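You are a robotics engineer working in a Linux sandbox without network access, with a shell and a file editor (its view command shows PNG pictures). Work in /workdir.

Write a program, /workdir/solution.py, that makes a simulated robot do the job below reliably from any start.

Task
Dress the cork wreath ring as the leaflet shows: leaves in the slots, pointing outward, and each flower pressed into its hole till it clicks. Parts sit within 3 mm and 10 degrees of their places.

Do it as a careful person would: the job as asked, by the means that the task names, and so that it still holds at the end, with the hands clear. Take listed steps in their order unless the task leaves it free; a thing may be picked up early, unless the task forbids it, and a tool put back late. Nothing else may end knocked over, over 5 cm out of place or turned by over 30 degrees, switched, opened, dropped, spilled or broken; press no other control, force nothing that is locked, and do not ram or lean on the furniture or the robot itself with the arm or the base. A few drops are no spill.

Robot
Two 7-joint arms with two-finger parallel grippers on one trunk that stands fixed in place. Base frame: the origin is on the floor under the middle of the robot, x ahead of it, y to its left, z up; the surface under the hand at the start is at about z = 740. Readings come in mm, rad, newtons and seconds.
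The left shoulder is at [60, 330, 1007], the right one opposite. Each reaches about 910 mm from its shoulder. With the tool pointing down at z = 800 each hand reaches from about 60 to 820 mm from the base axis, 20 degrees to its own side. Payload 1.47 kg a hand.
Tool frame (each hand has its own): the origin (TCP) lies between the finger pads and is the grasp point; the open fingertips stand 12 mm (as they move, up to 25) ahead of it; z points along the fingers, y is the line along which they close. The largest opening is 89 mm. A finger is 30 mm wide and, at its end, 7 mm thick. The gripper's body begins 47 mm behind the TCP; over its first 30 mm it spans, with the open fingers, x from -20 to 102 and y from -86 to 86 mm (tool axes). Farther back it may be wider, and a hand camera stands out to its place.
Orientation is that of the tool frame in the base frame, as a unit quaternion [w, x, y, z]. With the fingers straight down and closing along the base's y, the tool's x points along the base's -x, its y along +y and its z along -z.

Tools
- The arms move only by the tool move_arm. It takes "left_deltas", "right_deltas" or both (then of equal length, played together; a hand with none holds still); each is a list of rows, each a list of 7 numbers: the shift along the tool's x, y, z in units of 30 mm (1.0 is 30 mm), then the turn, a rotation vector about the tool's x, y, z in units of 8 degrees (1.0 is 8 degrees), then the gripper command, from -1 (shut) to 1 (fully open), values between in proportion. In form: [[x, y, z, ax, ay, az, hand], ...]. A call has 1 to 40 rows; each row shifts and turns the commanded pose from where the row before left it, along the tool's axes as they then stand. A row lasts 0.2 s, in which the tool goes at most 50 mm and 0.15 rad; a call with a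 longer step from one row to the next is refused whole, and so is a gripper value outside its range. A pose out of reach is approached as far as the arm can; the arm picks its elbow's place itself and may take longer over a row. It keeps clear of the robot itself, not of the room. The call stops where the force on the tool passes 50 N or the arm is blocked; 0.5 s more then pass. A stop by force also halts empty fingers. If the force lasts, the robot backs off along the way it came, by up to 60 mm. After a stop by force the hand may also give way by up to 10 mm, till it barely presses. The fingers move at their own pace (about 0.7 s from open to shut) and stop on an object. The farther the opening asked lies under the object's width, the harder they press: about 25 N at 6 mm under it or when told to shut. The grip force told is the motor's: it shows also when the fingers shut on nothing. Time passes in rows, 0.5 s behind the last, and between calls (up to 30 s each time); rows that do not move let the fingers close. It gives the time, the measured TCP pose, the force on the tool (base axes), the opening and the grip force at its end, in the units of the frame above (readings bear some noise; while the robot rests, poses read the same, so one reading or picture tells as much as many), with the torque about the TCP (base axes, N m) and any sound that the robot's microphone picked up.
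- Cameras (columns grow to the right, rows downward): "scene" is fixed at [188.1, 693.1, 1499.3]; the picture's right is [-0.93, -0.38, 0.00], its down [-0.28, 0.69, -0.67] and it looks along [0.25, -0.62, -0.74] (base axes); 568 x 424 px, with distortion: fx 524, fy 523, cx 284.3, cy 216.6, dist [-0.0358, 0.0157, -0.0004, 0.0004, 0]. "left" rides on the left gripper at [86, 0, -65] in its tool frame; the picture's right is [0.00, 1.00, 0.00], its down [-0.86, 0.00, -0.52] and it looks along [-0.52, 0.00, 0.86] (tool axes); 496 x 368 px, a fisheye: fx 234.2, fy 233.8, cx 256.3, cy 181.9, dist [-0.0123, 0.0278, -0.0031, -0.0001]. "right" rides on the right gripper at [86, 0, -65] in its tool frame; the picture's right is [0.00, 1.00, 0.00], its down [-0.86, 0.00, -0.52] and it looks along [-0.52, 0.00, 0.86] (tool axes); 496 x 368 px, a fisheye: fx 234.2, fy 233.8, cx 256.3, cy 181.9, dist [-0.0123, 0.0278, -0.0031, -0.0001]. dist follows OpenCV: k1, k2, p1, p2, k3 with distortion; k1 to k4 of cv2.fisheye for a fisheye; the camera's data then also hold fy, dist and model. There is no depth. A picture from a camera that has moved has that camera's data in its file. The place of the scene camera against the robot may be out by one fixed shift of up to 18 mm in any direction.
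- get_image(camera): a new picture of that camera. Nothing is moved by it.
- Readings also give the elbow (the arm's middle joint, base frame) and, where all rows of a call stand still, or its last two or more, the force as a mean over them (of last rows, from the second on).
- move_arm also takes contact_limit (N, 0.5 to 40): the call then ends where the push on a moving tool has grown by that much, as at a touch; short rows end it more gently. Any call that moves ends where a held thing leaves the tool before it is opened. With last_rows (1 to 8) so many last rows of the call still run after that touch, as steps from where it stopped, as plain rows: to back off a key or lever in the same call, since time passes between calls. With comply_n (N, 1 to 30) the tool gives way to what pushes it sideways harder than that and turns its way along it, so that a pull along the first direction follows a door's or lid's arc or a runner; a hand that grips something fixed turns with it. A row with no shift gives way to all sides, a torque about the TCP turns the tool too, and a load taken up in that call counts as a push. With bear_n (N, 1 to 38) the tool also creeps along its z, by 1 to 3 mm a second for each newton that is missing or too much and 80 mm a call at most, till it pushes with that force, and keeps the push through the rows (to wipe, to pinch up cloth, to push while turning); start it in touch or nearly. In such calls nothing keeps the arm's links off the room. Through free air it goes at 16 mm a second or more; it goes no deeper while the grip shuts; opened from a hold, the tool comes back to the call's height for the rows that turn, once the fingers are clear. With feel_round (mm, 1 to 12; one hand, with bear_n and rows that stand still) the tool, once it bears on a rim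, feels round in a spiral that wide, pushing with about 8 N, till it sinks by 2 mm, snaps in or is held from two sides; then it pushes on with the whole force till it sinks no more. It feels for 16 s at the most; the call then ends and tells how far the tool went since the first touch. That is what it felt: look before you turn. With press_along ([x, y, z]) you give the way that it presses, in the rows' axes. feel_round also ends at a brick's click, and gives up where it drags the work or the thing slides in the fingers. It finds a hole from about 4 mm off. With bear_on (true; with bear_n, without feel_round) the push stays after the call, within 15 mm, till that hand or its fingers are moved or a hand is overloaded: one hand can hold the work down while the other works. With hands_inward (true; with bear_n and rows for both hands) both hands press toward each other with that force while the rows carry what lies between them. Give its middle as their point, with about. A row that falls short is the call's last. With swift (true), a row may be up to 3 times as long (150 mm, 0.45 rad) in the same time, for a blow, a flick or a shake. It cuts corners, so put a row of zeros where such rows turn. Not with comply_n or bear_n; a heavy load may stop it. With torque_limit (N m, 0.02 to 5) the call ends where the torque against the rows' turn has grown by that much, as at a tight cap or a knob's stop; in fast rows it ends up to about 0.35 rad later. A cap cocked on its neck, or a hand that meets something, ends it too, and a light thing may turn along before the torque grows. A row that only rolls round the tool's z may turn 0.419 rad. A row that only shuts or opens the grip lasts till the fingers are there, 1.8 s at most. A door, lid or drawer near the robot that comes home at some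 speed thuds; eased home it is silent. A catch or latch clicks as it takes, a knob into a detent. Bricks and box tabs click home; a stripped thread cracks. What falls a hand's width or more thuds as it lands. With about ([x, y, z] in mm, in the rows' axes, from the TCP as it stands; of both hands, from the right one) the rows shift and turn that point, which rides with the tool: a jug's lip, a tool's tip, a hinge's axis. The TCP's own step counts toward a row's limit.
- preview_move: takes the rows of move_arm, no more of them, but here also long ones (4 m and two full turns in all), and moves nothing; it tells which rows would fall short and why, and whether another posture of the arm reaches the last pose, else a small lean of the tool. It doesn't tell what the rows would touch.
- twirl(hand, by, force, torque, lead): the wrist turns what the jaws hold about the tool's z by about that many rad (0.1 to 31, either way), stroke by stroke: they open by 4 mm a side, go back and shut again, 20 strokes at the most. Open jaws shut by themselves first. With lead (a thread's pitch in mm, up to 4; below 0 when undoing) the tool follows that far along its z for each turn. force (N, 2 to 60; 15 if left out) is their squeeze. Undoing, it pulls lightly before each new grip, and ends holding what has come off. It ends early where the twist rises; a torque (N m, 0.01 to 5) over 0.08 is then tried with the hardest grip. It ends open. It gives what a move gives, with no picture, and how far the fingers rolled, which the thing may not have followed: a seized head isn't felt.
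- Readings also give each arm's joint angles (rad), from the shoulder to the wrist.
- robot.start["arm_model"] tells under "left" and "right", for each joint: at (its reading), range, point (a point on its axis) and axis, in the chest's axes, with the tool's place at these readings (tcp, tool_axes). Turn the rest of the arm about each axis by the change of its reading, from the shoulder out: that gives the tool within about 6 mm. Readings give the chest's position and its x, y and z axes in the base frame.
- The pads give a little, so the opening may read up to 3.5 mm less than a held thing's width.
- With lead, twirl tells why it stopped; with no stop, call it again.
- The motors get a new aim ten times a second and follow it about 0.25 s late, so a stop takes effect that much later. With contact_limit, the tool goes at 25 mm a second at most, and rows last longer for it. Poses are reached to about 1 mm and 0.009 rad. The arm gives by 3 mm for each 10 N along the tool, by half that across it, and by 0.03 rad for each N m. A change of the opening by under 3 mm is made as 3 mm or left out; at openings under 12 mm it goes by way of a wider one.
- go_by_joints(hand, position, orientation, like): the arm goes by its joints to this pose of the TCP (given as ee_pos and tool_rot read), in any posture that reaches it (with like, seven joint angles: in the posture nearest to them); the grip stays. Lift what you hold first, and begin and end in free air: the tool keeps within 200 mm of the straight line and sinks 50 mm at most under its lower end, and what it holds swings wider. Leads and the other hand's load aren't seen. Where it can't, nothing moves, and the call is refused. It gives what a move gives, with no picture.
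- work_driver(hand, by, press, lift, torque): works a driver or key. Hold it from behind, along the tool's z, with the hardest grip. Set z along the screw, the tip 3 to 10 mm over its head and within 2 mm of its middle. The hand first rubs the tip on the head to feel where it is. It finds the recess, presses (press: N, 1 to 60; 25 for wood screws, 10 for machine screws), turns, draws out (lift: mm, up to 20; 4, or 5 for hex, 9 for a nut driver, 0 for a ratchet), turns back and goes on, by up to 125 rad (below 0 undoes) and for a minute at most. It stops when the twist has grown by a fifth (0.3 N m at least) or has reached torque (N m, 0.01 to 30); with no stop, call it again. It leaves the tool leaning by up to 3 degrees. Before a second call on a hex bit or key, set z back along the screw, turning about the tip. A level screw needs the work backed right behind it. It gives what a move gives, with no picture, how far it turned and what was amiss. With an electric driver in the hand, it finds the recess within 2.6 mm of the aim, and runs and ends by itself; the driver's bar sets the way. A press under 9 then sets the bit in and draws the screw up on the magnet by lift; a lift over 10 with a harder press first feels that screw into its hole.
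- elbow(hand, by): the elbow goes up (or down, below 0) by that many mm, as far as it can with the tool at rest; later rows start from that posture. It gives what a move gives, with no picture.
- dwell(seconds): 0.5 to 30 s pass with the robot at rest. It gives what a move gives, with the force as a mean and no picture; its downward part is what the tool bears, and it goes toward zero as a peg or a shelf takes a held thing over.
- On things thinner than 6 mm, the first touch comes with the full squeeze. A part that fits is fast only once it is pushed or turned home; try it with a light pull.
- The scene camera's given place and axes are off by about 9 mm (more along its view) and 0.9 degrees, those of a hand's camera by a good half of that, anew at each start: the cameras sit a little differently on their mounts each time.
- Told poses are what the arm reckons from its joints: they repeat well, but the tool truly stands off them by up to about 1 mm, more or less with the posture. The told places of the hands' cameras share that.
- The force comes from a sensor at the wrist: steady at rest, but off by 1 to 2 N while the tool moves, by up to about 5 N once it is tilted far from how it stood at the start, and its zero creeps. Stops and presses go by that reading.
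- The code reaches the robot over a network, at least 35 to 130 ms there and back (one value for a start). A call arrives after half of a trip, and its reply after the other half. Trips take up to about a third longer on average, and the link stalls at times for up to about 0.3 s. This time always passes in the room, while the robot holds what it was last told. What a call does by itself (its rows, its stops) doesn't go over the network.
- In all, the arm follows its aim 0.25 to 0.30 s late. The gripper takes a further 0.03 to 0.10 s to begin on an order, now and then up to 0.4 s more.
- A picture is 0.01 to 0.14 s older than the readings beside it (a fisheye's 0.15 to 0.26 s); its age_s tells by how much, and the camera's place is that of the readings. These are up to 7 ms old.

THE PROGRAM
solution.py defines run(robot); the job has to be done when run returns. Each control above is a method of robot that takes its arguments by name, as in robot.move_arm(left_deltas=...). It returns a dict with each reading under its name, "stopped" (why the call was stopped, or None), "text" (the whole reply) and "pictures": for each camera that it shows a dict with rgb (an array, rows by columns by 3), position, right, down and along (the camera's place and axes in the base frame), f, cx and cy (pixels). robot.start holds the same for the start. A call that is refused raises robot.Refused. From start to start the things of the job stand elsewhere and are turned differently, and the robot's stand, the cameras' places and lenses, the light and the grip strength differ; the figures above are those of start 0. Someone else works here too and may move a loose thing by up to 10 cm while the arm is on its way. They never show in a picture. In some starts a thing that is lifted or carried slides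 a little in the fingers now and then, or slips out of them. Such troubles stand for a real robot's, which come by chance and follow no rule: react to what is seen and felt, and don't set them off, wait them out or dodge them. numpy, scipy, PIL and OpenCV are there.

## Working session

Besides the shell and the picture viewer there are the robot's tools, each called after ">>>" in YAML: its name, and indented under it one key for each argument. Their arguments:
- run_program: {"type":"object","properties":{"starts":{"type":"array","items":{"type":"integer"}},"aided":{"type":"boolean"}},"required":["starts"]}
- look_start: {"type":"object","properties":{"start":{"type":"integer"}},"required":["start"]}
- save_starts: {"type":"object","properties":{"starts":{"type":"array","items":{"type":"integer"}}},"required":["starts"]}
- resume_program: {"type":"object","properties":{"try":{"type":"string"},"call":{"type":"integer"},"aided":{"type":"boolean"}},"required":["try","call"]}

Start 0 reads:
time_s: 0.0
left_ee_pos: [385.7, 67.3, 1067.0]
left_tool_rot: [0.001, -0.001, 1.0, 0.0]
left_force: [0.0, 0.0, 0.0]
left_moment: [0.0, 0.0, 0.0]
left_opening: 88.9
left_grip_force: 0.0
left_joint angles: [0.586, -0.208, 0.084, 1.974, 0.017, 1.374, -2.477]
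left_elbow: [50.0, 331.1, 1304.1]
right_ee_pos: [438.5, -262.6, 1024.0]
right_tool_rot: [0.0, 0.0, 1.0, 0.001]
right_force: [0.0, 0.0, 0.0]
right_moment: [0.0, 0.0, 0.0]
right_opening: 88.9
right_grip_force: 0.0
right_joint angles: [1.56, -0.805, -1.012, 2.15, -0.658, 1.51, -2.37]
right_elbow: [103.0, -522.0, 1230.0]
chest position: [-0.0, 0.1, 1006.9]
chest axes: [[1.0, 0.0004, 0.0], [-0.0004, 1.0, 0.0], [0.0, 0.0, 1.0]]
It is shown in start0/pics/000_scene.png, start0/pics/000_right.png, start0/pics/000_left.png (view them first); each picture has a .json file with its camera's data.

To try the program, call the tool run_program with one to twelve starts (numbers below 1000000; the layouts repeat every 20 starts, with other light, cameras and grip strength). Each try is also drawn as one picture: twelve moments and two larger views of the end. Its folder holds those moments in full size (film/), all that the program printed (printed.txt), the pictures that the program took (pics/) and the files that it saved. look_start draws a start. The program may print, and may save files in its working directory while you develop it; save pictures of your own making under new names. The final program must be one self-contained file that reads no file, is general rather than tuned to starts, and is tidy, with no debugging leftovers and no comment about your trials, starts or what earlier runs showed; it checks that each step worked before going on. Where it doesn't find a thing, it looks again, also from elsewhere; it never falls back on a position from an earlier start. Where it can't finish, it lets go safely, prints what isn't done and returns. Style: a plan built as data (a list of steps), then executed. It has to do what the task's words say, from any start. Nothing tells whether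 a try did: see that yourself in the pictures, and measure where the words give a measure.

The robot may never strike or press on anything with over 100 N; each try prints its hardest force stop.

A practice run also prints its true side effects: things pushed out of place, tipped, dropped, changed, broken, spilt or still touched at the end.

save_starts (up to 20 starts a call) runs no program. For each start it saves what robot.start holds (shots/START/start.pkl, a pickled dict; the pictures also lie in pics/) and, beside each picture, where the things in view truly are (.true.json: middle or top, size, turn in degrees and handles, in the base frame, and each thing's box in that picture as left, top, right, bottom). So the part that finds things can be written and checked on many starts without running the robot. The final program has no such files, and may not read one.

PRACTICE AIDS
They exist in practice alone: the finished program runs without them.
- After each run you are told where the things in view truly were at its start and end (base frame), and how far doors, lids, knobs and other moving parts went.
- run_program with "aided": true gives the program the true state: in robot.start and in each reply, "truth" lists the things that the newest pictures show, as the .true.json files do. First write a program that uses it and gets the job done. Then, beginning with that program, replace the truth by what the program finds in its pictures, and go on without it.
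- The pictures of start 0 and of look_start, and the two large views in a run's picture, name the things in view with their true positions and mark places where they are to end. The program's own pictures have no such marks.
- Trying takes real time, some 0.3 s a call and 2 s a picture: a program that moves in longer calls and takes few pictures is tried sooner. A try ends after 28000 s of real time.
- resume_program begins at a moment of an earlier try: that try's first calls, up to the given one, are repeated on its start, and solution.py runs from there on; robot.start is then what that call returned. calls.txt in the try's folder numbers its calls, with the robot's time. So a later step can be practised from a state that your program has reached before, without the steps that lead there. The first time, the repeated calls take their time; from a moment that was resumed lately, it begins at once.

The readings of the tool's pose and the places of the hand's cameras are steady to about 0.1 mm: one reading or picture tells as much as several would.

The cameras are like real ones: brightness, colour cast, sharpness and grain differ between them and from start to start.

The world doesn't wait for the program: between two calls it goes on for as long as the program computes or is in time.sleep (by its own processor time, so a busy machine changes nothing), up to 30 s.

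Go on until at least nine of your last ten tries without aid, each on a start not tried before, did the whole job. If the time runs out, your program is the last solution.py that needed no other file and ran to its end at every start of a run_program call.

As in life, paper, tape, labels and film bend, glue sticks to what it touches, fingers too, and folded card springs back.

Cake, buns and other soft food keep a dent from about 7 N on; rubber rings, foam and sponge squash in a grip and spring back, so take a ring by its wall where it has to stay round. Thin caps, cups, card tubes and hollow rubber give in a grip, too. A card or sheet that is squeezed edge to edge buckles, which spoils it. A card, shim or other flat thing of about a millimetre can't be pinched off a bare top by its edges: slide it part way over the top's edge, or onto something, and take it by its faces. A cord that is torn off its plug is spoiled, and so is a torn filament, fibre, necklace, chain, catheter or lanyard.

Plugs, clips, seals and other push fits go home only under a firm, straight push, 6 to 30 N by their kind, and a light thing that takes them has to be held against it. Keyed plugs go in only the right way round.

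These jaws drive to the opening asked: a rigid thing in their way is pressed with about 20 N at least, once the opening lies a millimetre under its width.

```bash
cd /workdir; ls -laR . | head -60; for f in start0/pics/*.json; do echo $f; cat $f; echo; done; nproc; free -g; python3 -c "import cv2,scipy,numpy,sys;print(cv2.__version__,scipy.__version__,numpy.__version__,sys.version)"
```

```text
.:
total 16
drwxr-xr-x  4 agent agent 4096 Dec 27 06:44 .
drwxr-xr-x 22 root  root  4096 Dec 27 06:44 ..
drwxr-xr-x  2 agent agent 4096 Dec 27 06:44 pics
drwxr-xr-x  3 agent agent 4096 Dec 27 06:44 start0

./pics:
total 8
drwxr-xr-x 2 agent agent 4096 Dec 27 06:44 .
drwxr-xr-x 4 agent agent 4096 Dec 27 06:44 ..

./start0:
total 12
drwxr-xr-x 3 agent agent 4096 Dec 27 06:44 .
drwxr-xr-x 4 agent agent 4096 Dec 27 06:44 ..
drwxr-xr-x 2 agent agent 4096 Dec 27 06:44 pics

./start0/pics:
total 1004
drwxr-xr-x 2 agent agent   4096 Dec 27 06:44 .
drwxr-xr-x 3 agent agent   4096 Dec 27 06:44 ..
-rw-r--r-- 1 agent agent    270 Jan  1  1970 000_left.json
-rw-r--r-- 1 agent agent 305779 Jan  1  1970 000_left.png
-rw-r--r-- 1 agent agent    272 Jan  1  1970 000_right.json
-rw-r--r-- 1 agent agent 300364 Jan  1  1970 000_right.png
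-rw-r--r-- 1 agent agent    274 Jan  1  1970 000_scene.json
-rw-r--r-- 1 agent agent 393330 Jan  1  1970 000_scene.png
start0/pics/000_left.json
{"position": [298.5, 67.7, 1131.9], "right": [-0.0003, 1.0, 0.0003], "down": [0.8552, 0.0002, 0.5183], "along": [0.5183, 0.0003, -0.8552], "f": 234.2, "cx": 256.3, "cy": 181.9, "fy": 233.8, "dist": [-0.0123, 0.0278, -0.0031, -0.0001], "model": "fisheye", "age_s": 0.218}
start0/pics/000_right.json
{"position": [351.6, -261.9, 1088.1], "right": [0.0023, 1.0, 0.0008], "down": [0.8553, -0.0023, 0.5181], "along": [0.5181, -0.0005, -0.8553], "f": 234.2, "cx": 256.3, "cy": 181.9, "fy": 233.8, "dist": [-0.0123, 0.0278, -0.0031, -0.0001], "model": "fisheye", "age_s": 0.22}
start0/pics/000_scene.json
{"position": [188.1, 693.1, 1499.3], "right": [-0.9268, -0.3755, 0.0], "down": [-0.278, 0.6862, -0.6722], "along": [0.2524, -0.623, -0.7404], "f": 524.0, "cx": 284.3, "cy": 216.6, "fy": 523.0, "dist": [-0.0358, 0.0157, -0.0004, 0.0004, 0], "model": "radial", "age_s": 0.019}
2
               total        used        free      shared  buff/cache   available
Mem:               3           0           3           0           0           3
Swap:              0           0           0
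4.12.0 1.16.1 2.3.5 3.13.15 (main, Aug  5 2026, 12:25:43) [GCC 15.3.0]
```

View /workdir/start0/pics/000_scene.png

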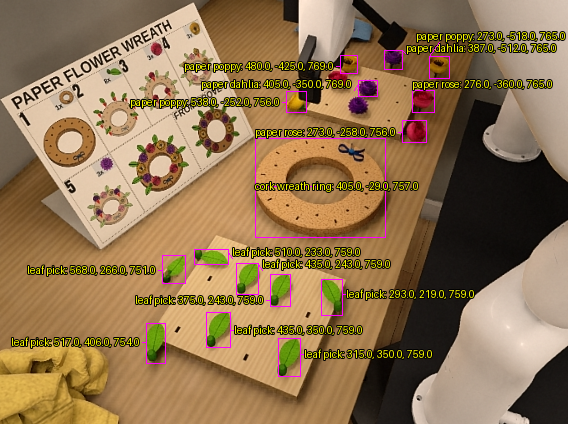

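View /workdir/start0/pics/000_right.png

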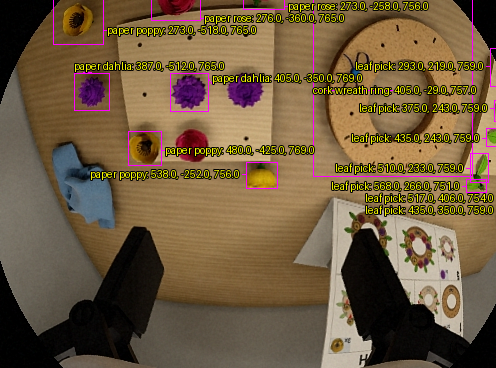

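View /workdir/start0/pics/000_left.png

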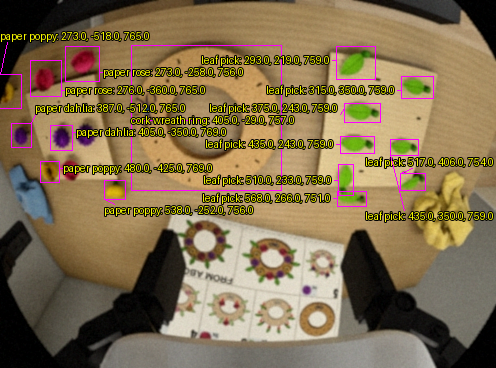

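>>> save_starts:
  starts: [0,1,2,3,4,5,6,7,8,9,10,11,12,13,14,15,16,17,18,19]

```text
shots/0: start.pkl, pics/000_scene.true.json, pics/000_right.true.json, pics/000_left.true.json
shots/1: start.pkl, pics/000_scene.true.json, pics/000_right.true.json, pics/000_left.true.json
shots/2: start.pkl, pics/000_scene.true.json, pics/000_right.true.json, pics/000_left.true.json
shots/3: start.pkl, pics/000_scene.true.json, pics/000_right.true.json, pics/000_left.true.json
shots/4: start.pkl, pics/000_scene.true.json, pics/000_right.true.json, pics/000_left.true.json
shots/5: start.pkl, pics/000_scene.true.json, pics/000_right.true.json, pics/000_left.true.json
shots/6: start.pkl, pics/000_scene.true.json, pics/000_right.true.json, pics/000_left.true.json
shots/7: start.pkl, pics/000_scene.true.json, pics/000_right.true.json, pics/000_left.true.json
shots/8: start.pkl, pics/000_scene.true.json, pics/000_right.true.json, pics/000_left.true.json
shots/9: start.pkl, pics/000_scene.true.json, pics/000_right.true.json, pics/000_left.true.json
shots/10: start.pkl, pics/000_scene.true.json, pics/000_right.true.json, pics/000_left.true.json
shots/11: start.pkl, pics/000_scene.true.json, pics/000_right.true.json, pics/000_left.true.json
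shots/12: start.pkl, pics/000_scene.true.json, pics/000_right.true.json, pics/000_left.true.json
shots/13: start.pkl, pics/000_scene.true.json, pics/000_right.true.json, pics/000_left.true.json
shots/14: start.pkl, pics/000_scene.true.json, pics/000_right.true.json, pics/000_left.true.json
shots/15: start.pkl, pics/000_scene.true.json, pics/000_right.true.json, pics/000_left.true.json
shots/16: start.pkl, pics/000_scene.true.json, pics/000_right.true.json, pics/000_left.true.json
shots/17: start.pkl, pics/000_scene.true.json, pics/000_right.true.json, pics/000_left.true.json
shots/18: start.pkl, pics/000_scene.true.json, pics/000_right.true.json, pics/000_left.true.json
shots/19: start.pkl, pics/000_scene.true.json, pics/000_right.true.json, pics/000_left.true.json
```

```bash
cd /workdir; ls -R shots/0; cat shots/0/pics/000_scene.true.json; echo; python3 -c "
import pickle
s=pickle.load(open('shots/0/start.pkl','rb'))
for k,v in s.items():
    if k=='pictures':
        for c,p in v.items(): print(c,{a:(b if a!='rgb' else b.shape) for a,b in p.items()})
    else: print(k,v)
"
```

```text
shots/0:
pics
start.pkl

shots/0/pics:
000_left.json
000_left.png
000_left.true.json
000_right.json
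000_right.png
000_right.true.json
000_scene.json
000_scene.png
000_scene.true.json
{"time_s": 0.0, "things": [{"name": "cork wreath ring", "centre": [405.0, -29.0, 757.0], "size": [258.0, 258.0, 34.0], "yaw": -19.0, "tilt": 0, "foot_top_z": [740.0, 774.0], "box": [255, 138, 385, 237]}, {"name": "leaf pick", "centre": [315.0, 350.0, 759.0], "size": [65.0, 29.0, 28.0], "yaw": -90.0, "tilt": 0, "foot_top_z": [745.0, 774.0], "box": [278, 338, 300, 376]}, {"name": "leaf pick", "centre": [293.0, 219.0, 759.0], "size": [65.0, 29.0, 28.0], "yaw": -46.0, "tilt": 0, "foot_top_z": [745.0, 774.0], "box": [321, 279, 342, 315]}, {"name": "leaf pick", "centre": [517.0, 406.0, 754.0], "size": [65.0, 29.0, 28.0], "yaw": -70.0, "tilt": 0, "foot_top_z": [740.0, 769.0], "box": [146, 323, 165, 363]}, {"name": "leaf pick", "centre": [375.0, 243.0, 759.0], "size": [65.0, 29.0, 28.0], "yaw": -90.0, "tilt": 0, "foot_top_z": [745.0, 774.0], "box": [270, 274, 290, 306]}, {"name": "leaf pick", "centre": [435.0, 350.0, 759.0], "size": [65.0, 29.0, 28.0], "yaw": -90.0, "tilt": 0, "foot_top_z": [745.0, 774.0], "box": [206, 312, 230, 347]}, {"name": "leaf pick", "centre": [435.0, 243.0, 759.0], "size": [65.0, 29.0, 28.0], "yaw": -90.0, "tilt": 0, "foot_top_z": [745.0, 774.0], "box": [236, 263, 258, 294]}, {"name": "leaf pick", "centre": [568.0, 266.0, 751.0], "size": [65.0, 29.0, 28.0], "yaw": -89.0, "tilt": 172, "foot_top_z": [733.0, 770.0], "box": [162, 255, 185, 283]}, {"name": "leaf pick", "centre": [510.0, 233.0, 759.0], "size": [65.0, 29.0, 28.0], "yaw": -177.0, "tilt": 0, "foot_top_z": [745.0, 774.0], "box": [194, 249, 228, 264]}, {"name": "paper rose", "centre": [276.0, -360.0, 765.0], "size": [46.0, 46.0, 49.0], "yaw": 29.0, "tilt": 0, "foot_top_z": [740.0, 790.0], "box": [412, 90, 434, 112]},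 {"name": "paper poppy", "centre": [538.0, -252.0, 756.0], "size": [46.0, 46.0, 49.0], "yaw": 81.0, "tilt": 54, "foot_top_z": [718.0, 793.0], "box": [286, 91, 306, 112]}, {"name": "paper dahlia", "centre": [387.0, -512.0, 765.0], "size": [46.0, 46.0, 49.0], "yaw": 149.0, "tilt": 0, "foot_top_z": [740.0, 790.0], "box": [384, 50, 402, 69]}, {"name": "paper poppy", "centre": [273.0, -518.0, 765.0], "size": [46.0, 46.0, 49.0], "yaw": -143.0, "tilt": 0, "foot_top_z": [740.0, 790.0], "box": [429, 56, 449, 78]}, {"name": "paper rose", "centre": [273.0, -258.0, 756.0], "size": [46.0, 46.0, 49.0], "yaw": -140.0, "tilt": 53, "foot_top_z": [715.0, 797.0], "box": [402, 120, 426, 142]}, {"name": "paper dahlia", "centre": [405.0, -350.0, 769.0], "size": [46.0, 46.0, 49.0], "yaw": 110.0, "tilt": 0, "foot_top_z": [744.0, 794.0], "box": [358, 80, 377, 96]}, {"name": "paper poppy", "centre": [480.0, -425.0, 769.0], "size": [46.0, 46.0, 49.0], "yaw": 150.0, "tilt": 0, "foot_top_z": [744.0, 794.0], "box": [340, 55, 357, 73]}]}
stopped None
text time_s: 0.0
left_ee_pos: [385.7, 67.3, 1067.0]
left_tool_rot: [0.001, -0.001, 1.0, 0.0]
left_force: [0.0, 0.0, 0.0]
left_moment: [0.0, 0.0, 0.0]
left_opening: 88.9
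left_grip_force: 0.0
left_joint angles: [0.586, -0.208, 0.084, 1.974, 0.017, 1.374, -2.477]
left_elbow: [50.0, 331.1, 1304.1]
right_ee_pos: [438.5, -262.6, 1024.0]
right_tool_rot: [0.0, 0.0, 1.0, 0.001]
right_force: [0.0, 0.0, 0.0]
right_moment: [0.0, 0.0, 0.0]
right_opening: 88.9
right_grip_force: 0.0
right_joint angles: [1.56, -0.805, -1.012, 2.15, -0.658, 1.51, -2.37]
right_elbow: [103.0, -522.0, 1230.0]
chest position: [-0.0, 0.1, 1006.9]
chest axes: [[1.0, 0.0004, 0.0], [-0.0004, 1.0, 0.0], [0.0, 0.0, 1.0]]
time_s 0.0
left_ee_pos [385.7, 67.3, 1067.0]
left_tool_rot [0.001, -0.001, 1.0, 0.0]
left_force [0.0, 0.0, 0.0]
left_moment [0.0, 0.0, 0.0]
left_opening 88.9
left_grip_force 0.0
left_joint angles [0.586, -0.208, 0.084, 1.974, 0.017, 1.374, -2.477]
left_elbow [50.0, 331.1, 1304.1]
right_ee_pos [438.5, -262.6, 1024.0]
right_tool_rot [0.0, 0.0, 1.0, 0.001]
right_force [0.0, 0.0, 0.0]
right_moment [0.0, 0.0, 0.0]
right_opening 88.9
right_grip_force 0.0
right_joint angles [1.56, -0.805, -1.012, 2.15, -0.658, 1.51, -2.37]
right_elbow [103.0, -522.0, 1230.0]
chest position [-0.0, 0.1, 1006.9]
chest axes [[1.0, 0.0004, 0.0], [-0.0004, 1.0, 0.0], [0.0, 0.0, 1.0]]
scene {'position': array([ 188.1,  693.1, 1499.3]), 'right': array([-0.9268, -0.3755,  0.    ]), 'down': array([-0.278 ,  0.6862, -0.6722]), 'along': array([ 0.2524, -0.623 , -0.7404]), 'f': 524.0, 'cx': 284.3, 'cy': 216.6, 'fy': 523.0, 'dist': array([-0.0358,  0.0157, -0.0004,  0.0004,  0.    ]), 'model': 'radial', 'age_s': 0.019, 'rgb': (424, 568, 3)}
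right {'position': array([ 351.6, -261.9, 1088.1]), 'right': array([2.3e-03, 1.0e+00, 8.0e-04]), 'down': array([ 0.8553, -0.0023,  0.5181]), 'along': array([ 5.181e-01, -5.000e-04, -8.553e-01]), 'f': 234.2, 'cx': 256.3, 'cy': 181.9, 'fy': 233.8, 'dist': array([-0.0123,  0.0278, -0.0031, -0.0001]), 'model': 'fisheye', 'age_s': 0.22, 'rgb': (368, 496, 3)}
left {'position': array([ 298.5,   67.7, 1131.9]), 'right': array([-3.e-04,  1.e+00,  3.e-04]), 'down': array([8.552e-01, 2.000e-04, 5.183e-01]), 'along': array([ 5.183e-01,  3.000e-04, -8.552e-01]), 'f': 234.2, 'cx': 256.3, 'cy': 181.9, 'fy': 233.8, 'dist': array([-0.0123,  0.0278, -0.0031, -0.0001]), 'model': 'fisheye', 'age_s': 0.218, 'rgb': (368, 496, 3)}
arm_model {'left': {'at': [0.58556, -0.20752, 0.08378, 1.97414, 0.01676, 1.37392, -2.47627], 'range': [[-3.05433, 3.05433], [-2.02458, 2.05949], [-3.05433, 3.05433], [-0.05236, 3.15905], [-3.05433, 3.05433], [-1.65806, 3.10669], [-3.05433, 3.05433]], 'point': [[60.0, 330.0, 0.0], [60.0, 330.0, 0.0], [9.7, 363.4, 286.7], [49.9, 331.4, 297.5], [325.5, 114.0, 306.6], [325.5, 114.0, 306.6], [385.4, 67.1, 209.7]], 'axis': [[0.0, 0.0, -1.0], [0.5527, 0.8334, 0.0], [0.1717, -0.1139, -0.9785], [0.619, 0.7852, 0.0172], [-0.7723, 0.6045, 0.1952], [0.6165, 0.7873, 0.0008], [-0.0009, -0.0004, 1.0]], 'slides': [False, False, False, False, False, False, False], 'tcp': [385.6, 67.2, 59.9], 'tool_axes': [[-1.0, -0.0011, -0.0009], [-0.0011, 1.0, 0.0004], [0.0009, 0.0004, -1.0]]}, 'right': {'at': [1.56032, -0.80512, -1.01177, 2.15094, -0.65869, 1.50954, -2.37016], 'range': [[-3.05433, 3.05433], [-2.02458, 2.05949], [-3.05433, 3.05433], [-0.05236, 3.15905], [-3.05433, 3.05433], [-1.65806, 3.10669], [-3.05433, 3.05433]], 'point': [[60.0, -330.0, 0.0], [60.0, -330.0, 0.0], [57.8, -541.2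, 203.0], [102.5, -522.4, 223.1], [383.5, -315.8, 263.7], [383.5, -315.8, 263.7], [438.1, -262.8, 166.8]], 'axis': [[0.0, 0.0, 1.0], [-0.9999, 0.0105, 0.0], [-0.0076, -0.7209, 0.693], [-0.5242, 0.593, 0.6112], [0.7164, 0.6951, -0.0601], [-0.6964, 0.7177, 0.0003], [0.0006, 0.001, -1.0]], 'slides': [False, False, False, False, False, False, False], 'tcp': [438.2, -262.6, 17.0], 'tool_axes': [[-1.0, 0.0011, -0.0006], [0.0011, 1.0, 0.001], [0.0006, 0.001, -1.0]]}}
```

```bash
cd /workdir; mkdir -p v; cat > mont.py <<'E'
import pickle,cv2,numpy as np,sys
def load(s): return pickle.load(open(f'shots/{s}/start.pkl','rb'))
for cam in ['scene','left','right']:
  for g in range(0,20,4):
    ims=[cv2.resize(load(s)[cam]['rgb'] if cam in load(s) else load(s)['pictures'][cam]['rgb'],None,fx=1.5,fy=1.5,interpolation=cv2.INTER_CUBIC)[:,:,::-1] for s in range(g,g+4)]
    cv2.imwrite(f'v/{cam}{g}.png',np.vstack([np.hstack(ims[:2]),np.hstack(ims[2:])]))
E
python3 mont.py; python3 -c "
import pickle,cv2
s=pickle.load(open('shots/0/start.pkl','rb'))
print(s.keys())
for c in ['scene','left','right']:
  cv2.imwrite(f'v/s0_{c}.png',cv2.resize(s[c]['rgb'],None,fx=3,fy=3,interpolation=cv2.INTER_CUBIC)[:,:,::-1])
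"
```

```text
dict_keys(['stopped', 'text', 'time_s', 'left_ee_pos', 'left_tool_rot', 'left_force', 'left_moment', 'left_opening', 'left_grip_force', 'left_joint angles', 'left_elbow', 'right_ee_pos', 'right_tool_rot', 'right_force', 'right_moment', 'right_opening', 'right_grip_force', 'right_joint angles', 'right_elbow', 'chest position', 'chest axes', 'pictures', 'arm_model'])Traceback (most recent call last):
  File "<string>", line 6, in <module>
    cv2.imwrite(f'v/s0_{c}.png',cv2.resize(s[c]['rgb'],None,fx=3,fy=3,interpolation=cv2.INTER_CUBIC)[:,:,::-1])
                                           ~^^^
KeyError: 'scene'
```

View /workdir/v/s0_scene.png

```text
The path /workdir/v/s0_scene.png does not exist. Please provide a valid path.
```

View /workdir/v/scene0.png

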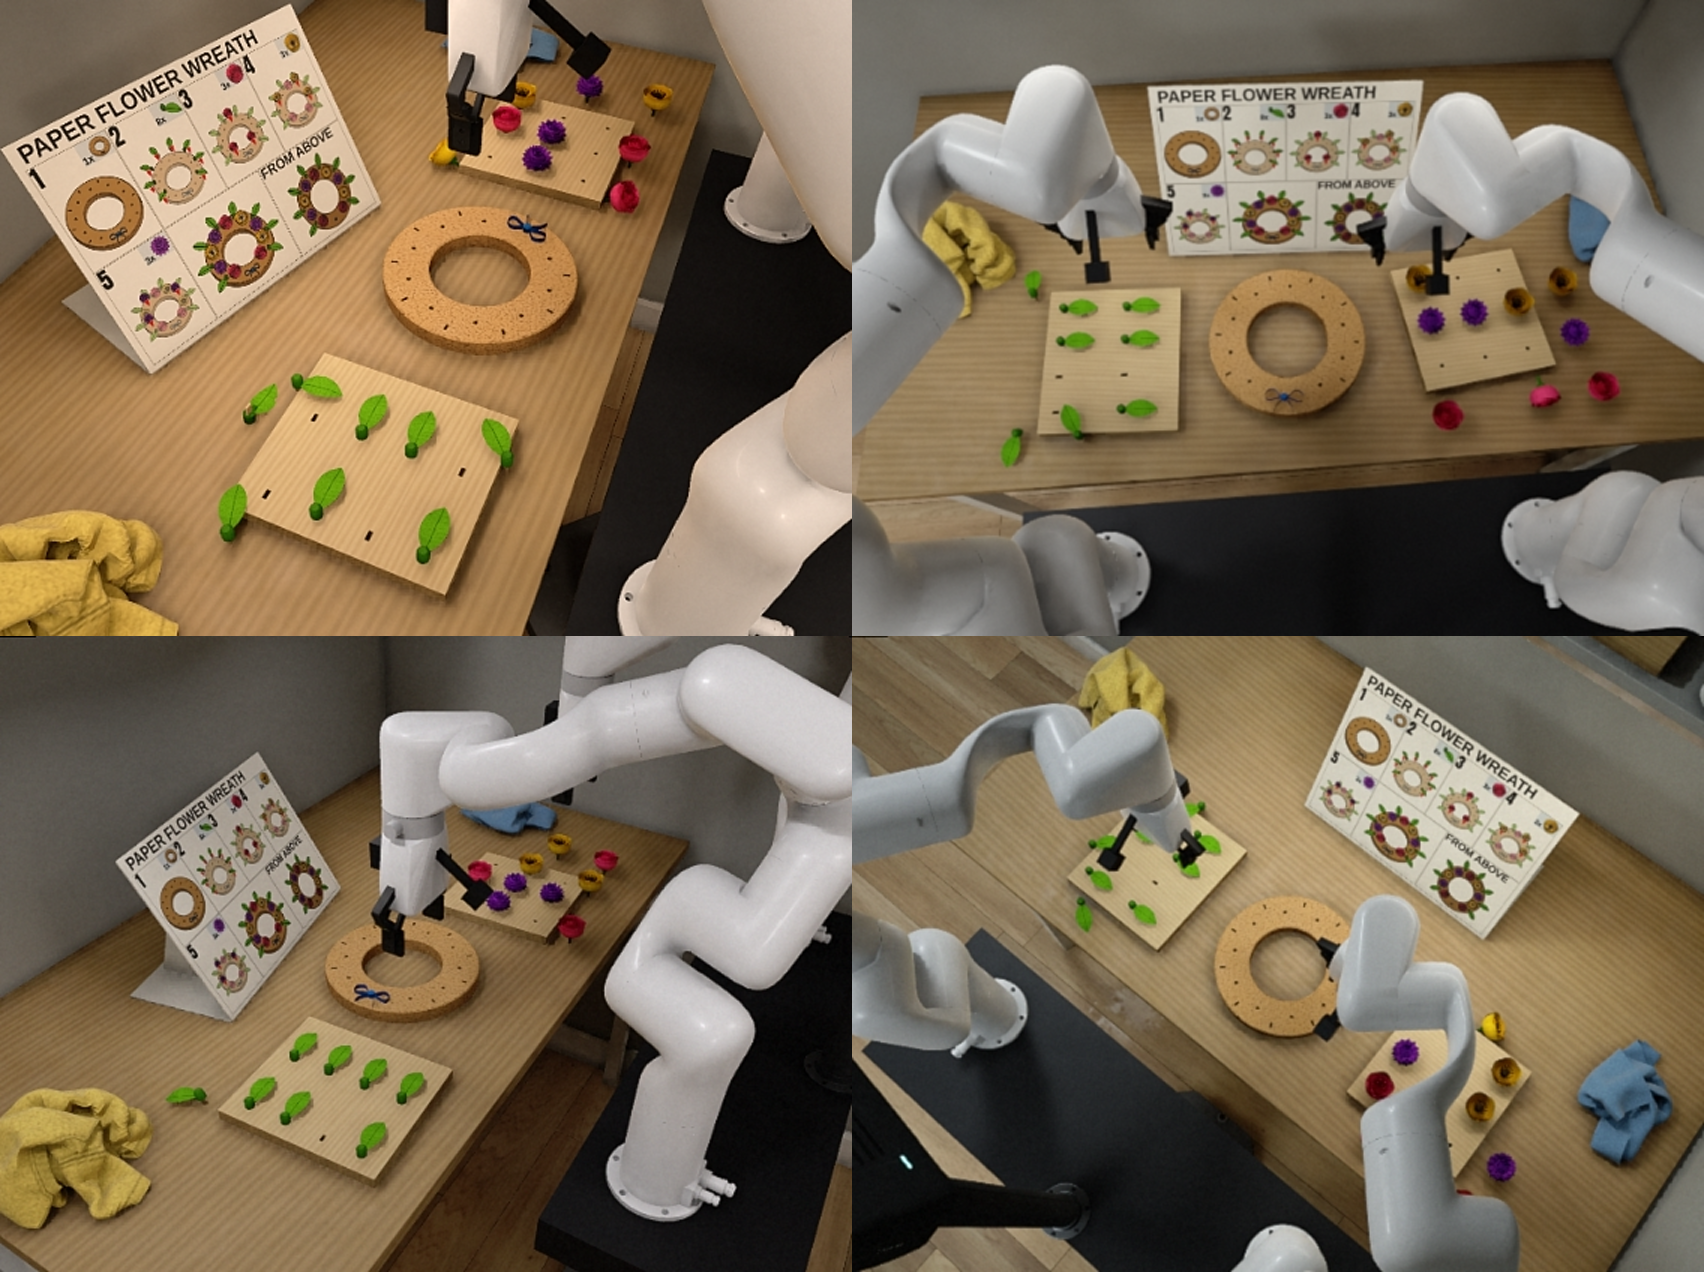

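```bash
cd /workdir; cat > truth.py <<'E'
import json,glob
def things(s):
    out=[]
    for c in ['scene','left','right']:
        for t in json.load(open(f'shots/{s}/pics/000_{c}.true.json'))['things']:
            if not any(o['centre']==t['centre'] and o['name']==t['name'] for o in out): out.append(t)
    return sorted(out,key=lambda t:t['name'])
if __name__=='__main__':
  for s in range(20):
    print('---',s)
    for t in things(s): print('  ',t['name'],t['centre'],t['size'],t['yaw'],t['tilt'],t['foot_top_z'],{k:v for k,v in t.items() if k not in('name','centre','size','yaw','tilt','foot_top_z','box')} or '')
E
python3 truth.py | head -150
```

```text
--- 0
   cork wreath ring [405.0, -29.0, 757.0] [258.0, 258.0, 34.0] -19.0 0 [740.0, 774.0] 
   leaf pick [315.0, 350.0, 759.0] [65.0, 29.0, 28.0] -90.0 0 [745.0, 774.0] 
   leaf pick [293.0, 219.0, 759.0] [65.0, 29.0, 28.0] -46.0 0 [745.0, 774.0] 
   leaf pick [517.0, 406.0, 754.0] [65.0, 29.0, 28.0] -70.0 0 [740.0, 769.0] 
   leaf pick [375.0, 243.0, 759.0] [65.0, 29.0, 28.0] -90.0 0 [745.0, 774.0] 
   leaf pick [435.0, 350.0, 759.0] [65.0, 29.0, 28.0] -90.0 0 [745.0, 774.0] 
   leaf pick [435.0, 243.0, 759.0] [65.0, 29.0, 28.0] -90.0 0 [745.0, 774.0] 
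   leaf pick [568.0, 266.0, 751.0] [65.0, 29.0, 28.0] -89.0 172 [733.0, 770.0] 
   leaf pick [510.0, 233.0, 759.0] [65.0, 29.0, 28.0] -177.0 0 [745.0, 774.0] 
   paper dahlia [387.0, -512.0, 765.0] [46.0, 46.0, 49.0] 149.0 0 [740.0, 790.0] 
   paper dahlia [405.0, -350.0, 769.0] [46.0, 46.0, 49.0] 110.0 0 [744.0, 794.0] 
   paper poppy [538.0, -252.0, 756.0] [46.0, 46.0, 49.0] 81.0 54 [718.0, 793.0] 
   paper poppy [273.0, -518.0, 765.0] [46.0, 46.0, 49.0] -143.0 0 [740.0, 790.0] 
   paper poppy [480.0, -425.0, 769.0] [46.0, 46.0, 49.0] 150.0 0 [744.0, 794.0] 
   paper rose [276.0, -360.0, 765.0] [46.0, 46.0, 49.0] 29.0 0 [740.0, 790.0] 
   paper rose [273.0, -258.0, 756.0] [46.0, 46.0, 49.0] -140.0 53 [715.0, 797.0] 
--- 1
   cork wreath ring [413.0, 34.0, 757.0] [258.0, 258.0, 34.0] -97.0 0 [740.0, 774.0] 
   leaf pick [296.0, 386.0, 759.0] [65.0, 29.0, 28.0] 25.0 0 [745.0, 774.0] 
   leaf pick [309.0, 282.0, 759.0] [65.0, 29.0, 28.0] -92.0 0 [745.0, 774.0] 
   leaf pick [264.0, 482.0, 747.0] [65.0, 29.0, 28.0] 159.0 18 [723.0, 770.0] 
   leaf pick [553.0, 467.0, 747.0] [65.0, 29.0, 28.0] 7.0 18 [723.0, 770.0] 
   leaf pick [433.0, 384.0, 759.0] [65.0, 29.0, 28.0] -92.0 0 [745.0, 774.0] 
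   leaf pick [429.0, 277.0, 759.0] [65.0, 29.0, 28.0] -92.0 0 [745.0, 774.0] 
   leaf pick [493.0, 382.0, 759.0] [65.0, 29.0, 28.0] -92.0 0 [745.0, 774.0] 
   leaf pick [489.0, 275.0, 759.0] [65.0, 29.0, 28.0] -92.0 0 [745.0, 774.0] 
   paper dahlia [385.0, -446.0, 765.0] [46.0, 46.0, 49.0] -87.0 0 [740.0, 790.0] 
   paper dahlia [432.0, -282.0, 769.0] [46.0, 46.0, 49.0] 118.0 0 [744.0, 794.0] 
   paper poppy [496.0, -198.0, 769.0] [46.0, 46.0, 49.0] -42.0 0 [744.0, 794.0] 
   paper poppy [441.0, -357.0, 769.0] [46.0, 46.0, 49.0] 38.0 0 [744.0, 794.0] 
   paper poppy [476.0, -443.0, 765.0] [46.0, 46.0, 49.0] -75.0 0 [740.0, 790.0] 
   paper rose [286.0, -466.0, 765.0] [46.0, 46.0, 49.0] 82.0 0 [740.0, 790.0] 
   paper rose [292.0, -373.0, 762.0] [46.0, 46.0, 49.0] 97.0 88 [728.0, 795.0] 
--- 2
   cork wreath ring [574.0, 136.0, 757.0] [258.0, 258.0, 34.0] -175.0 0 [740.0, 774.0] 
   leaf pick [398.0, 481.0, 759.0] [65.0, 29.0, 28.0] -86.0 0 [745.0, 774.0] 
   leaf pick [406.0, 374.0, 759.0] [65.0, 29.0, 28.0] -86.0 0 [745.0, 774.0] 
   leaf pick [670.0, 549.0, 747.0] [65.0, 29.0, 28.0] 23.0 18 [723.0, 770.0] 
   leaf pick [466.0, 378.0, 759.0] [65.0, 29.0, 28.0] -86.0 0 [745.0, 774.0] 
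   leaf pick [518.0, 489.0, 759.0] [65.0, 29.0, 28.0] -86.0 0 [745.0, 774.0] 
   leaf pick [525.0, 382.0, 759.0] [65.0, 29.0, 28.0] -86.0 0 [745.0, 774.0] 
   leaf pick [578.0, 493.0, 759.0] [65.0, 29.0, 28.0] -86.0 0 [745.0, 774.0] 
   leaf pick [585.0, 386.0, 759.0] [65.0, 29.0, 28.0] -86.0 0 [745.0, 774.0] 
   paper dahlia [444.0, -178.0, 769.0] [46.0, 46.0, 49.0] -7.0 0 [744.0, 794.0] 
   paper dahlia [519.0, -175.0, 769.0] [46.0, 46.0, 49.0] 113.0 0 [744.0, 794.0] 
   paper poppy [400.0, -257.0, 765.0] [46.0, 46.0, 49.0] -2.0 0 [740.0, 790.0] 
   paper poppy [522.0, -250.0, 769.0] [46.0, 46.0, 49.0] 33.0 0 [744.0, 794.0] 
   paper poppy [510.0, -358.0, 765.0] [46.0, 46.0, 49.0] -141.0 0 [740.0, 790.0] 
   paper rose [405.0, -349.0, 765.0] [46.0, 46.0, 49.0] 47.0 0 [740.0, 790.0] 
   paper rose [368.0, -96.0, 765.0] [46.0, 46.0, 49.0] -155.0 0 [740.0, 790.0] 
--- 3
   cork wreath ring [456.0, -20.0, 757.0] [258.0, 258.0, 34.0] 24.0 0 [740.0, 774.0] 
   leaf pick [365.0, 350.0, 759.0] [65.0, 29.0, 28.0] -90.0 0 [745.0, 774.0] 
   leaf pick [365.0, 243.0, 759.0] [65.0, 29.0, 28.0] -90.0 0 [745.0, 774.0] 
   leaf pick [425.0, 389.0, 759.0] [65.0, 29.0, 28.0] -48.0 0 [745.0, 774.0] 
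   leaf pick [298.0, 330.0, 747.0] [65.0, 29.0, 28.0] -128.0 18 [723.0, 770.0] 
   leaf pick [485.0, 350.0, 759.0] [65.0, 29.0, 28.0] -90.0 0 [745.0, 774.0] 
   leaf pick [485.0, 243.0, 759.0] [65.0, 29.0, 28.0] -90.0 0 [745.0, 774.0] 
   leaf pick [574.0, 315.0, 754.0] [65.0, 29.0, 28.0] 154.0 0 [740.0, 769.0] 
   leaf pick [545.0, 243.0, 759.0] [65.0, 29.0, 28.0] -90.0 0 [745.0, 774.0] 
   paper dahlia [321.0, -405.0, 756.0] [46.0, 46.0, 49.0] -117.0 54 [715.0, 797.0] 
   paper dahlia [402.0, -509.0, 765.0] [46.0, 46.0, 49.0] -103.0 0 [740.0, 790.0] 
   paper poppy [583.0, -359.0, 756.0] [46.0, 46.0, 49.0] 29.0 53 [717.0, 795.0] 
   paper poppy [455.0, -425.0, 769.0] [46.0, 46.0, 49.0] 30.0 0 [744.0, 794.0] 
   paper poppy [530.0, -425.0, 769.0] [46.0, 46.0, 49.0] 150.0 0 [744.0, 794.0] 
   paper rose [311.0, -491.0, 765.0] [46.0, 46.0, 49.0] -87.0 0 [740.0, 790.0] 
   paper rose [380.0, -275.0, 769.0] [46.0, 46.0, 49.0] 70.0 0 [744.0, 794.0] 
--- 4
   cork wreath ring [480.0, 85.0, 757.0] [258.0, 258.0, 34.0] -157.0 0 [740.0, 774.0] 
   leaf pick [350.0, 453.0, 759.0] [65.0, 29.0, 28.0] -12.0 0 [745.0, 774.0] 
   leaf pick [306.0, 358.0, 751.0] [65.0, 29.0, 28.0] 73.0 172 [733.0, 770.0] 
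   leaf pick [387.0, 545.0, 747.0] [65.0, 29.0, 28.0] 145.0 18 [723.0, 770.0] 
   leaf pick [613.0, 387.0, 747.0] [65.0, 29.0, 28.0] 54.0 18 [723.0, 770.0] 
   leaf pick [485.0, 450.0, 759.0] [65.0, 29.0, 28.0] -90.0 0 [745.0, 774.0] 
   leaf pick [485.0, 343.0, 759.0] [65.0, 29.0, 28.0] -90.0 0 [745.0, 774.0] 
   leaf pick [545.0, 450.0, 759.0] [65.0, 29.0, 28.0] -90.0 0 [745.0, 774.0] 
   leaf pick [545.0, 343.0, 759.0] [65.0, 29.0, 28.0] -90.0 0 [745.0, 774.0] 
   paper dahlia [306.0, -259.0, 765.0] [46.0, 46.0, 49.0] -160.0 0 [740.0, 790.0] 
   paper dahlia [306.0, -355.0, 765.0] [46.0, 46.0, 49.0] 91.0 0 [740.0, 790.0] 
   paper poppy [530.0, -175.0, 769.0] [46.0, 46.0, 49.0] -50.0 0 [744.0, 794.0] 
   paper poppy [385.0, -394.0, 765.0] [46.0, 46.0, 49.0] -90.0 0 [740.0, 790.0] 
   paper poppy [518.0, -384.0, 756.0] [46.0, 46.0, 49.0] 27.0 54 [715.0, 797.0] 
   paper rose [380.0, -325.0, 769.0] [46.0, 46.0, 49.0] -90.0 0 [744.0, 794.0] 
   paper rose [305.0, -184.0, 765.0] [46.0, 46.0, 49.0] -105.0 0 [740.0, 790.0] 
--- 5
   cork wreath ring [464.0, 18.0, 757.0] [258.0, 258.0, 34.0] 116.0 0 [740.0, 774.0] 
   leaf pick [365.0, 400.0, 759.0] [65.0, 29.0, 28.0] -90.0 0 [745.0, 774.0] 
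   leaf pick [365.0, 293.0, 759.0] [65.0, 29.0, 28.0] -90.0 0 [745.0, 774.0] 
   leaf pick [619.0, 281.0, 747.0] [65.0, 29.0, 28.0] -22.0 18 [723.0, 770.0] 
   leaf pick [308.0, 407.0, 747.0] [65.0, 29.0, 28.0] -97.0 18 [723.0, 770.0] 
   leaf pick [485.0, 400.0, 759.0] [65.0, 29.0, 28.0] -90.0 0 [745.0, 774.0] 
   leaf pick [485.0, 293.0, 759.0] [65.0, 29.0, 28.0] -90.0 0 [745.0, 774.0] 
   leaf pick [574.0, 413.0, 754.0] [65.0, 29.0, 28.0] 149.0 0 [740.0, 769.0] 
   leaf pick [545.0, 293.0, 759.0] [65.0, 29.0, 28.0] -90.0 0 [745.0, 774.0] 
   paper dahlia [305.0, -307.0, 765.0] [46.0, 46.0, 49.0] -115.0 0 [740.0, 790.0] 
   paper dahlia [455.0, -300.0, 769.0] [46.0, 46.0, 49.0] 110.0 0 [744.0, 794.0] 
   paper poppy [530.0, -225.0, 769.0] [46.0, 46.0, 49.0] -50.0 0 [744.0, 794.0] 
   paper poppy [358.0, -469.0, 765.0] [46.0, 46.0, 49.0] 109.0 0 [740.0, 790.0] 
   paper poppy [549.0, -433.0, 756.0] [46.0, 46.0, 49.0] -149.0 54 [715.0, 797.0] 
   paper rose [322.0, -381.0, 756.0] [46.0, 46.0, 49.0] -83.0 54 [718.0, 793.0] 
   paper rose [380.0, -225.0, 769.0] [46.0, 46.0, 49.0] 70.0 0 [744.0, 794.0] 
--- 6
   cork wreath ring [645.0, 19.0, 757.0] [258.0, 258.0, 34.0] 3.0 0 [740.0, 774.0] 
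   leaf pick [465.0, 350.0, 759.0] [65.0, 29.0, 28.0] -90.0 0 [745.0, 774.0] 
   leaf pick [427.0, 202.0, 754.0] [65.0, 29.0, 28.0] -80.0 1 [739.0, 769.0] 
   leaf pick [457.0, 452.0, 747.0] [65.0, 29.0, 28.0] 95.0 18 [723.0, 770.0] 
   leaf pick [525.0, 243.0, 759.0] [65.0, 29.0, 28.0] -90.0 0 [745.0, 774.0] 
   leaf pick [585.0, 350.0, 759.0] [65.0, 29.0, 28.0] -90.0 0 [745.0, 774.0] 
   leaf pick [585.0, 243.0, 759.0] [65.0, 29.0, 28.0] -90.0 0 [745.0, 774.0] 
   leaf pick [632.0, 463.0, 751.0] [65.0, 29.0, 28.0] 132.0 172 [733.0, 770.0] 
   leaf pick [645.0, 243.0, 759.0] [65.0, 29.0, 28.0] -90.0 0 [745.0, 774.0] 
   paper dahlia [497.0, -328.0, 769.0] [46.0, 46.0, 49.0] -11.0 0 [744.0, 794.0] 
   paper dahlia [572.0, -330.0, 769.0] [46.0, 46.0, 49.0] 109.0 0 [744.0, 794.0] 
   paper poppy [649.0, -257.0, 769.0] [46.0, 46.0, 49.0] -51.0 0 [744.0, 794.0] 
   paper poppy [405.0, -417.0, 765.0] [46.0, 46.0, 49.0] 53.0 0 [740.0, 790.0] 
   paper poppy [615.0, -490.0, 765.0] [46.0, 46.0, 49.0] -89.0 0 [740.0, 790.0] 
   paper rose [407.0, -257.0, 765.0] [46.0, 46.0, 49.0] -13.0 0 [740.0, 790.0] 
   paper rose [484.0, -517.0, 765.0] [46.0, 46.0, 49.0] 69.0 0 [740.0, 790.0] 
--- 7
   cork wreath ring [567.0, 56.0, 757.0] [258.0, 258.0, 34.0] -69.0 0 [740.0, 774.0] 
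   leaf pick [465.0, 450.0, 759.0] [65.0, 29.0, 28.0] -90.0 0 [745.0, 774.0] 
   leaf pick [465.0, 343.0, 759.0] [65.0, 29.0, 28.0] -90.0 0 [745.0, 774.0] 
   leaf pick [545.0, 529.0, 747.0] [65.0, 29.0, 28.0] -10.0 18 [723.0, 770.0] 
   leaf pick [396.0, 443.0, 747.0] [65.0, 29.0, 28.0] 154.0 18 [723.0, 770.0] 
   leaf pick [585.0, 450.0, 759.0] [65.0, 29.0, 28.0] -90.0 0 [745.0, 774.0] 
   leaf pick [585.0, 343.0, 759.0] [65.0, 29.0, 28.0] -90.0 0 [745.0, 774.0] 
   leaf pick [674.0, 488.0, 754.0] [65.0, 29.0, 28.0] 145.0 1 [739.0, 769.0] 
   leaf pick [645.0, 343.0, 759.0] [65.0, 29.0, 28.0] -90.0 0 [745.0, 774.0] 
   paper dahlia [425.0, -257.0, 765.0] [46.0, 46.0, 49.0] -151.0 0 [740.0, 790.0] 
   paper dahlia [555.0, -250.0, 769.0] [46.0, 46.0, 49.0] 110.0 0 [744.0, 794.0] 
   paper poppy [630.0, -175.0, 769.0] [46.0, 46.0, 49.0] -50.0 0 [744.0, 794.0] 
   paper poppy [555.0, -325.0, 769.0] [46.0, 46.0, 49.0] 30.0 0 [744.0, 794.0] 
   paper poppy [610.0, -419.0, 765.0] [46.0, 46.0, 49.0] -45.0 0 [740.0, 790.0] 
   paper rose [406.0, -181.0, 765.0] [46.0, 46.0, 49.0] 91.0 0 [740.0, 790.0] 
   paper rose [480.0, -175.0, 769.0] [46.0, 46.0, 49.0] 70.0 0 [744.0, 794.0] 
--- 8
   cork wreath ring [458.0, 58.0, 757.0] [258.0, 258.0, 34.0] 9.0 0 [740.0, 774.0] 
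   leaf pick [320.0, 434.0, 759.0] [65.0, 29.0, 28.0] -91.0 0 [745.0, 774.0] 
   leaf pick [318.0, 327.0, 759.0] [65.0, 29.0, 28.0] -91.0 0 [745.0, 774.0] 
   leaf pick [507.0, 525.0, 747.0] [65.0, 29.0, 28.0] -2.0 18 [723.0, 770.0] 
   leaf pick [361.0, 523.0, 747.0] [65.0, 29.0, 28.0] -20.0 18 [723.0, 770.0] 
   leaf pick [440.0, 432.0, 759.0] [65.0, 29.0, 28.0] -91.0 0 [745.0, 774.0] 
   leaf pick [438.0, 325.0, 759.0] [65.0, 29.0, 28.0] -91.0 0 [745.0, 774.0] 
   leaf pick [500.0, 431.0, 759.0] [65.0, 29.0, 28.0] -91.0 0 [745.0, 774.0] 
   leaf pick [498.0, 324.0, 759.0] [65.0, 29.0, 28.0] -91.0 0 [745.0, 774.0] 
   paper dahlia [520.0, -408.0, 765.0] [46.0, 46.0, 49.0] -80.0 0 [740.0, 790.0] 
   paper dahlia [417.0, -234.0, 769.0] [46.0, 46.0, 49.0] 105.0 0 [744.0, 794.0] 
   paper poppy [499.0, -167.0, 769.0] [46.0, 46.0, 49.0] -55.0 0 [744.0, 794.0] 
   paper poppy [255.0, -298.0, 765.0] [46.0, 46.0, 49.0] 111.0 0 [740.0, 790.0] Traceback (most recent call last):
  File "/workdir/truth.py", line 11, in <module>
    for t in things(s): print('  ',t['name'],t['centre'],t['size'],t['yaw'],t['tilt'],t['foot_top_z'],{k:v for k,v in t.items() if k not in('name','centre','size','yaw','tilt','foot_top_z','box')} or '')
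                        ~~~~~^^^^^^^^^^^^^^^^^^^^^^^^^^^^^^^^^^^^^^^^^^^^^^^^^^^^^^^^^^^^^^^^^^^^^^^^^^^^^^^^^^^^^^^^^^^^^^^^^^^^^^^^^^^^^^^^^^^^^^^^^^^^^^^^^^^^^^^^^^^^^^^^^^^^^^^^^^^^^^^^^^^^^^^^^^^^^^
BrokenPipeError: [Errno 32] Broken pipe
```

View /workdir/v/scene4.png

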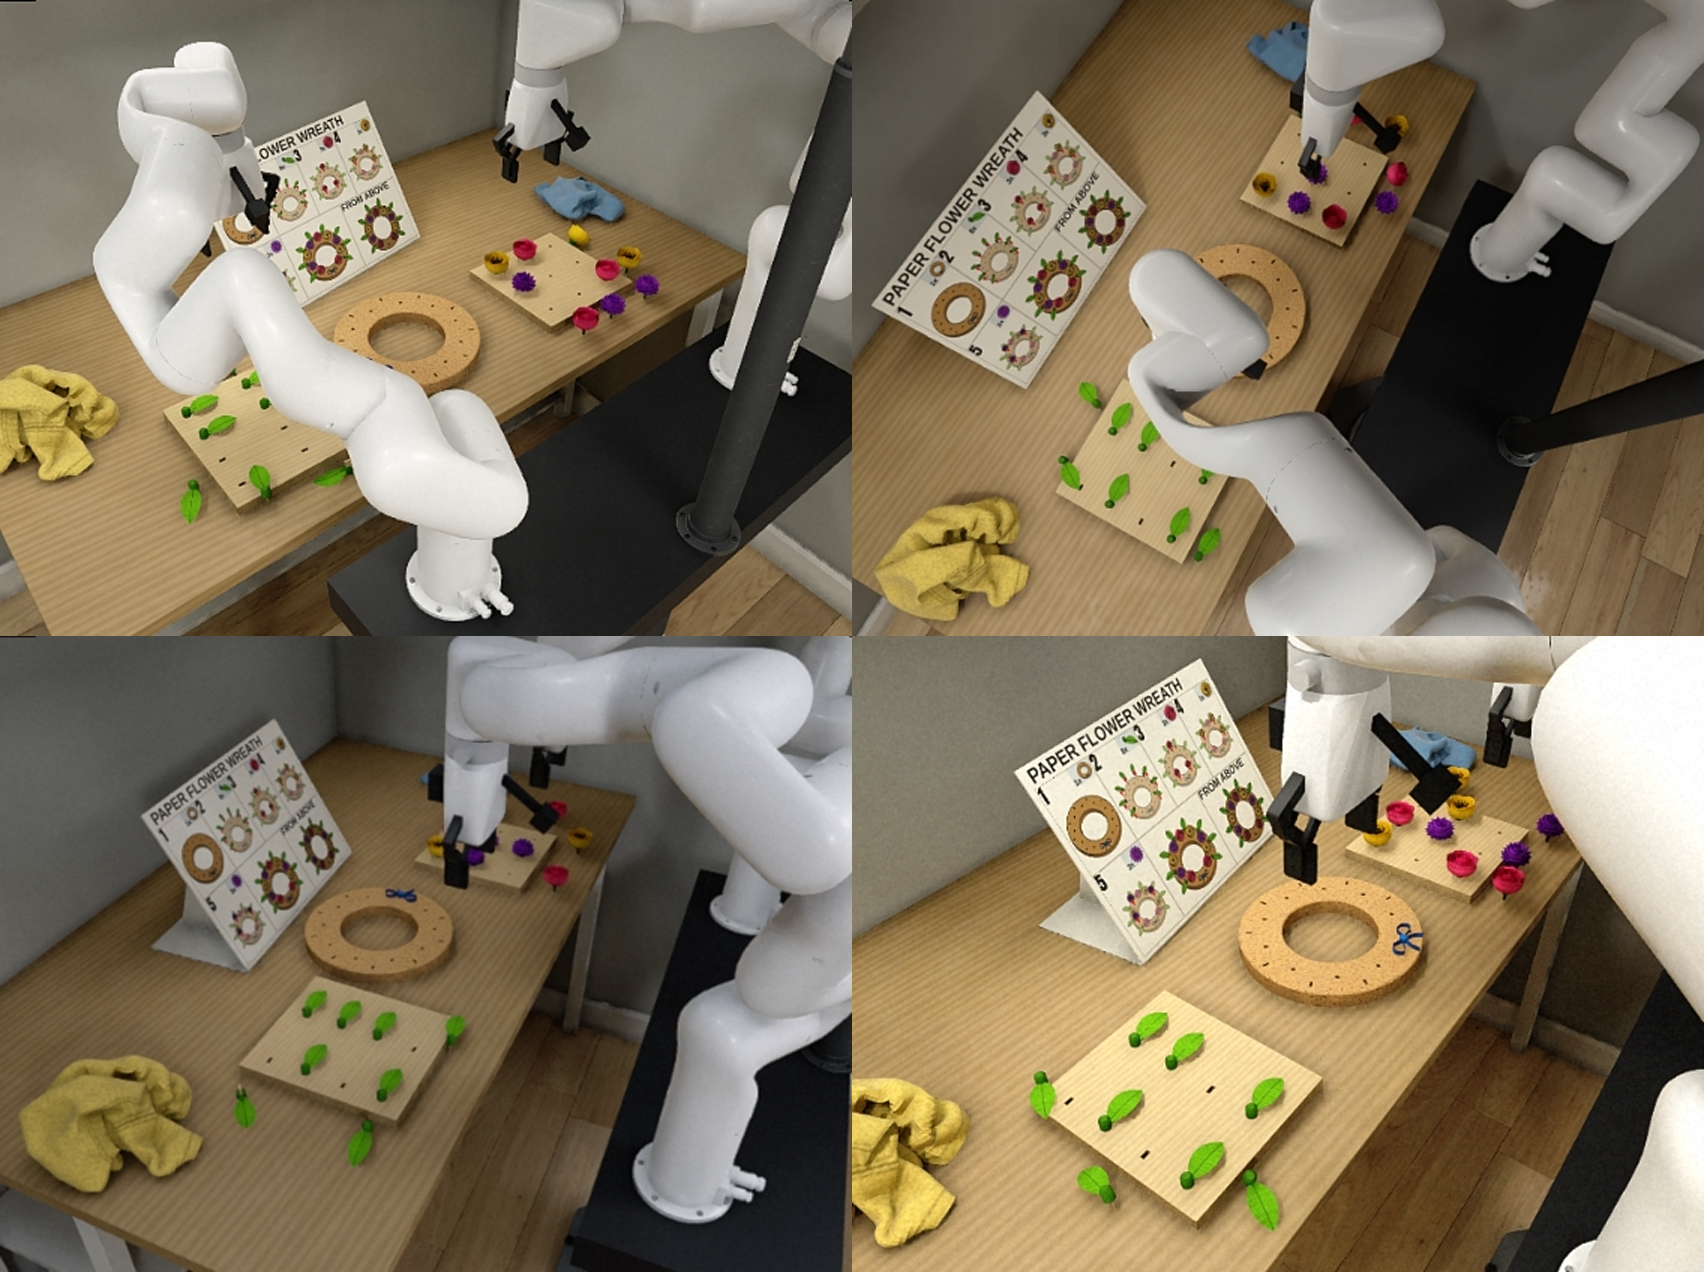

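>>> look_start:
  start: 1

```text
time_s: 0.0
left_ee_pos: [465.7, 262.5, 1033.6]
left_tool_rot: [0.0, 0.0, 1.0, 0.0]
left_force: [0.0, 0.0, 0.0]
left_moment: [0.0, 0.0, 0.0]
left_opening: 88.8
left_grip_force: 0.1
left_joint angles: [1.283, -0.431, -0.941, 2.075, -0.354, 1.344, -2.67]
left_elbow: [74.0, 432.0, 1286.1]
right_ee_pos: [440.9, -138.8, 990.3]
right_tool_rot: [-0.001, 0.0, 1.0, 0.0]
right_force: [0.0, 0.0, 0.0]
right_moment: [0.0, 0.0, 0.0]
right_opening: 88.8
right_grip_force: 0.0
right_joint angles: [0.918, -0.173, -0.426, 2.143, -0.079, 1.159, -2.613]
right_elbow: [75.0, -345.9, 1304.1]
chest position: [-0.1, -0.2, 1007.1]
chest axes: [[1.0, 0.0, 0.0], [0.0, 1.0, 0.0], [0.0, 0.0, 1.0]]
pictures: runs/002_start1/pics/000_scene.png, runs/002_start1/pics/000_right.png, runs/002_start1/pics/000_left.png
```

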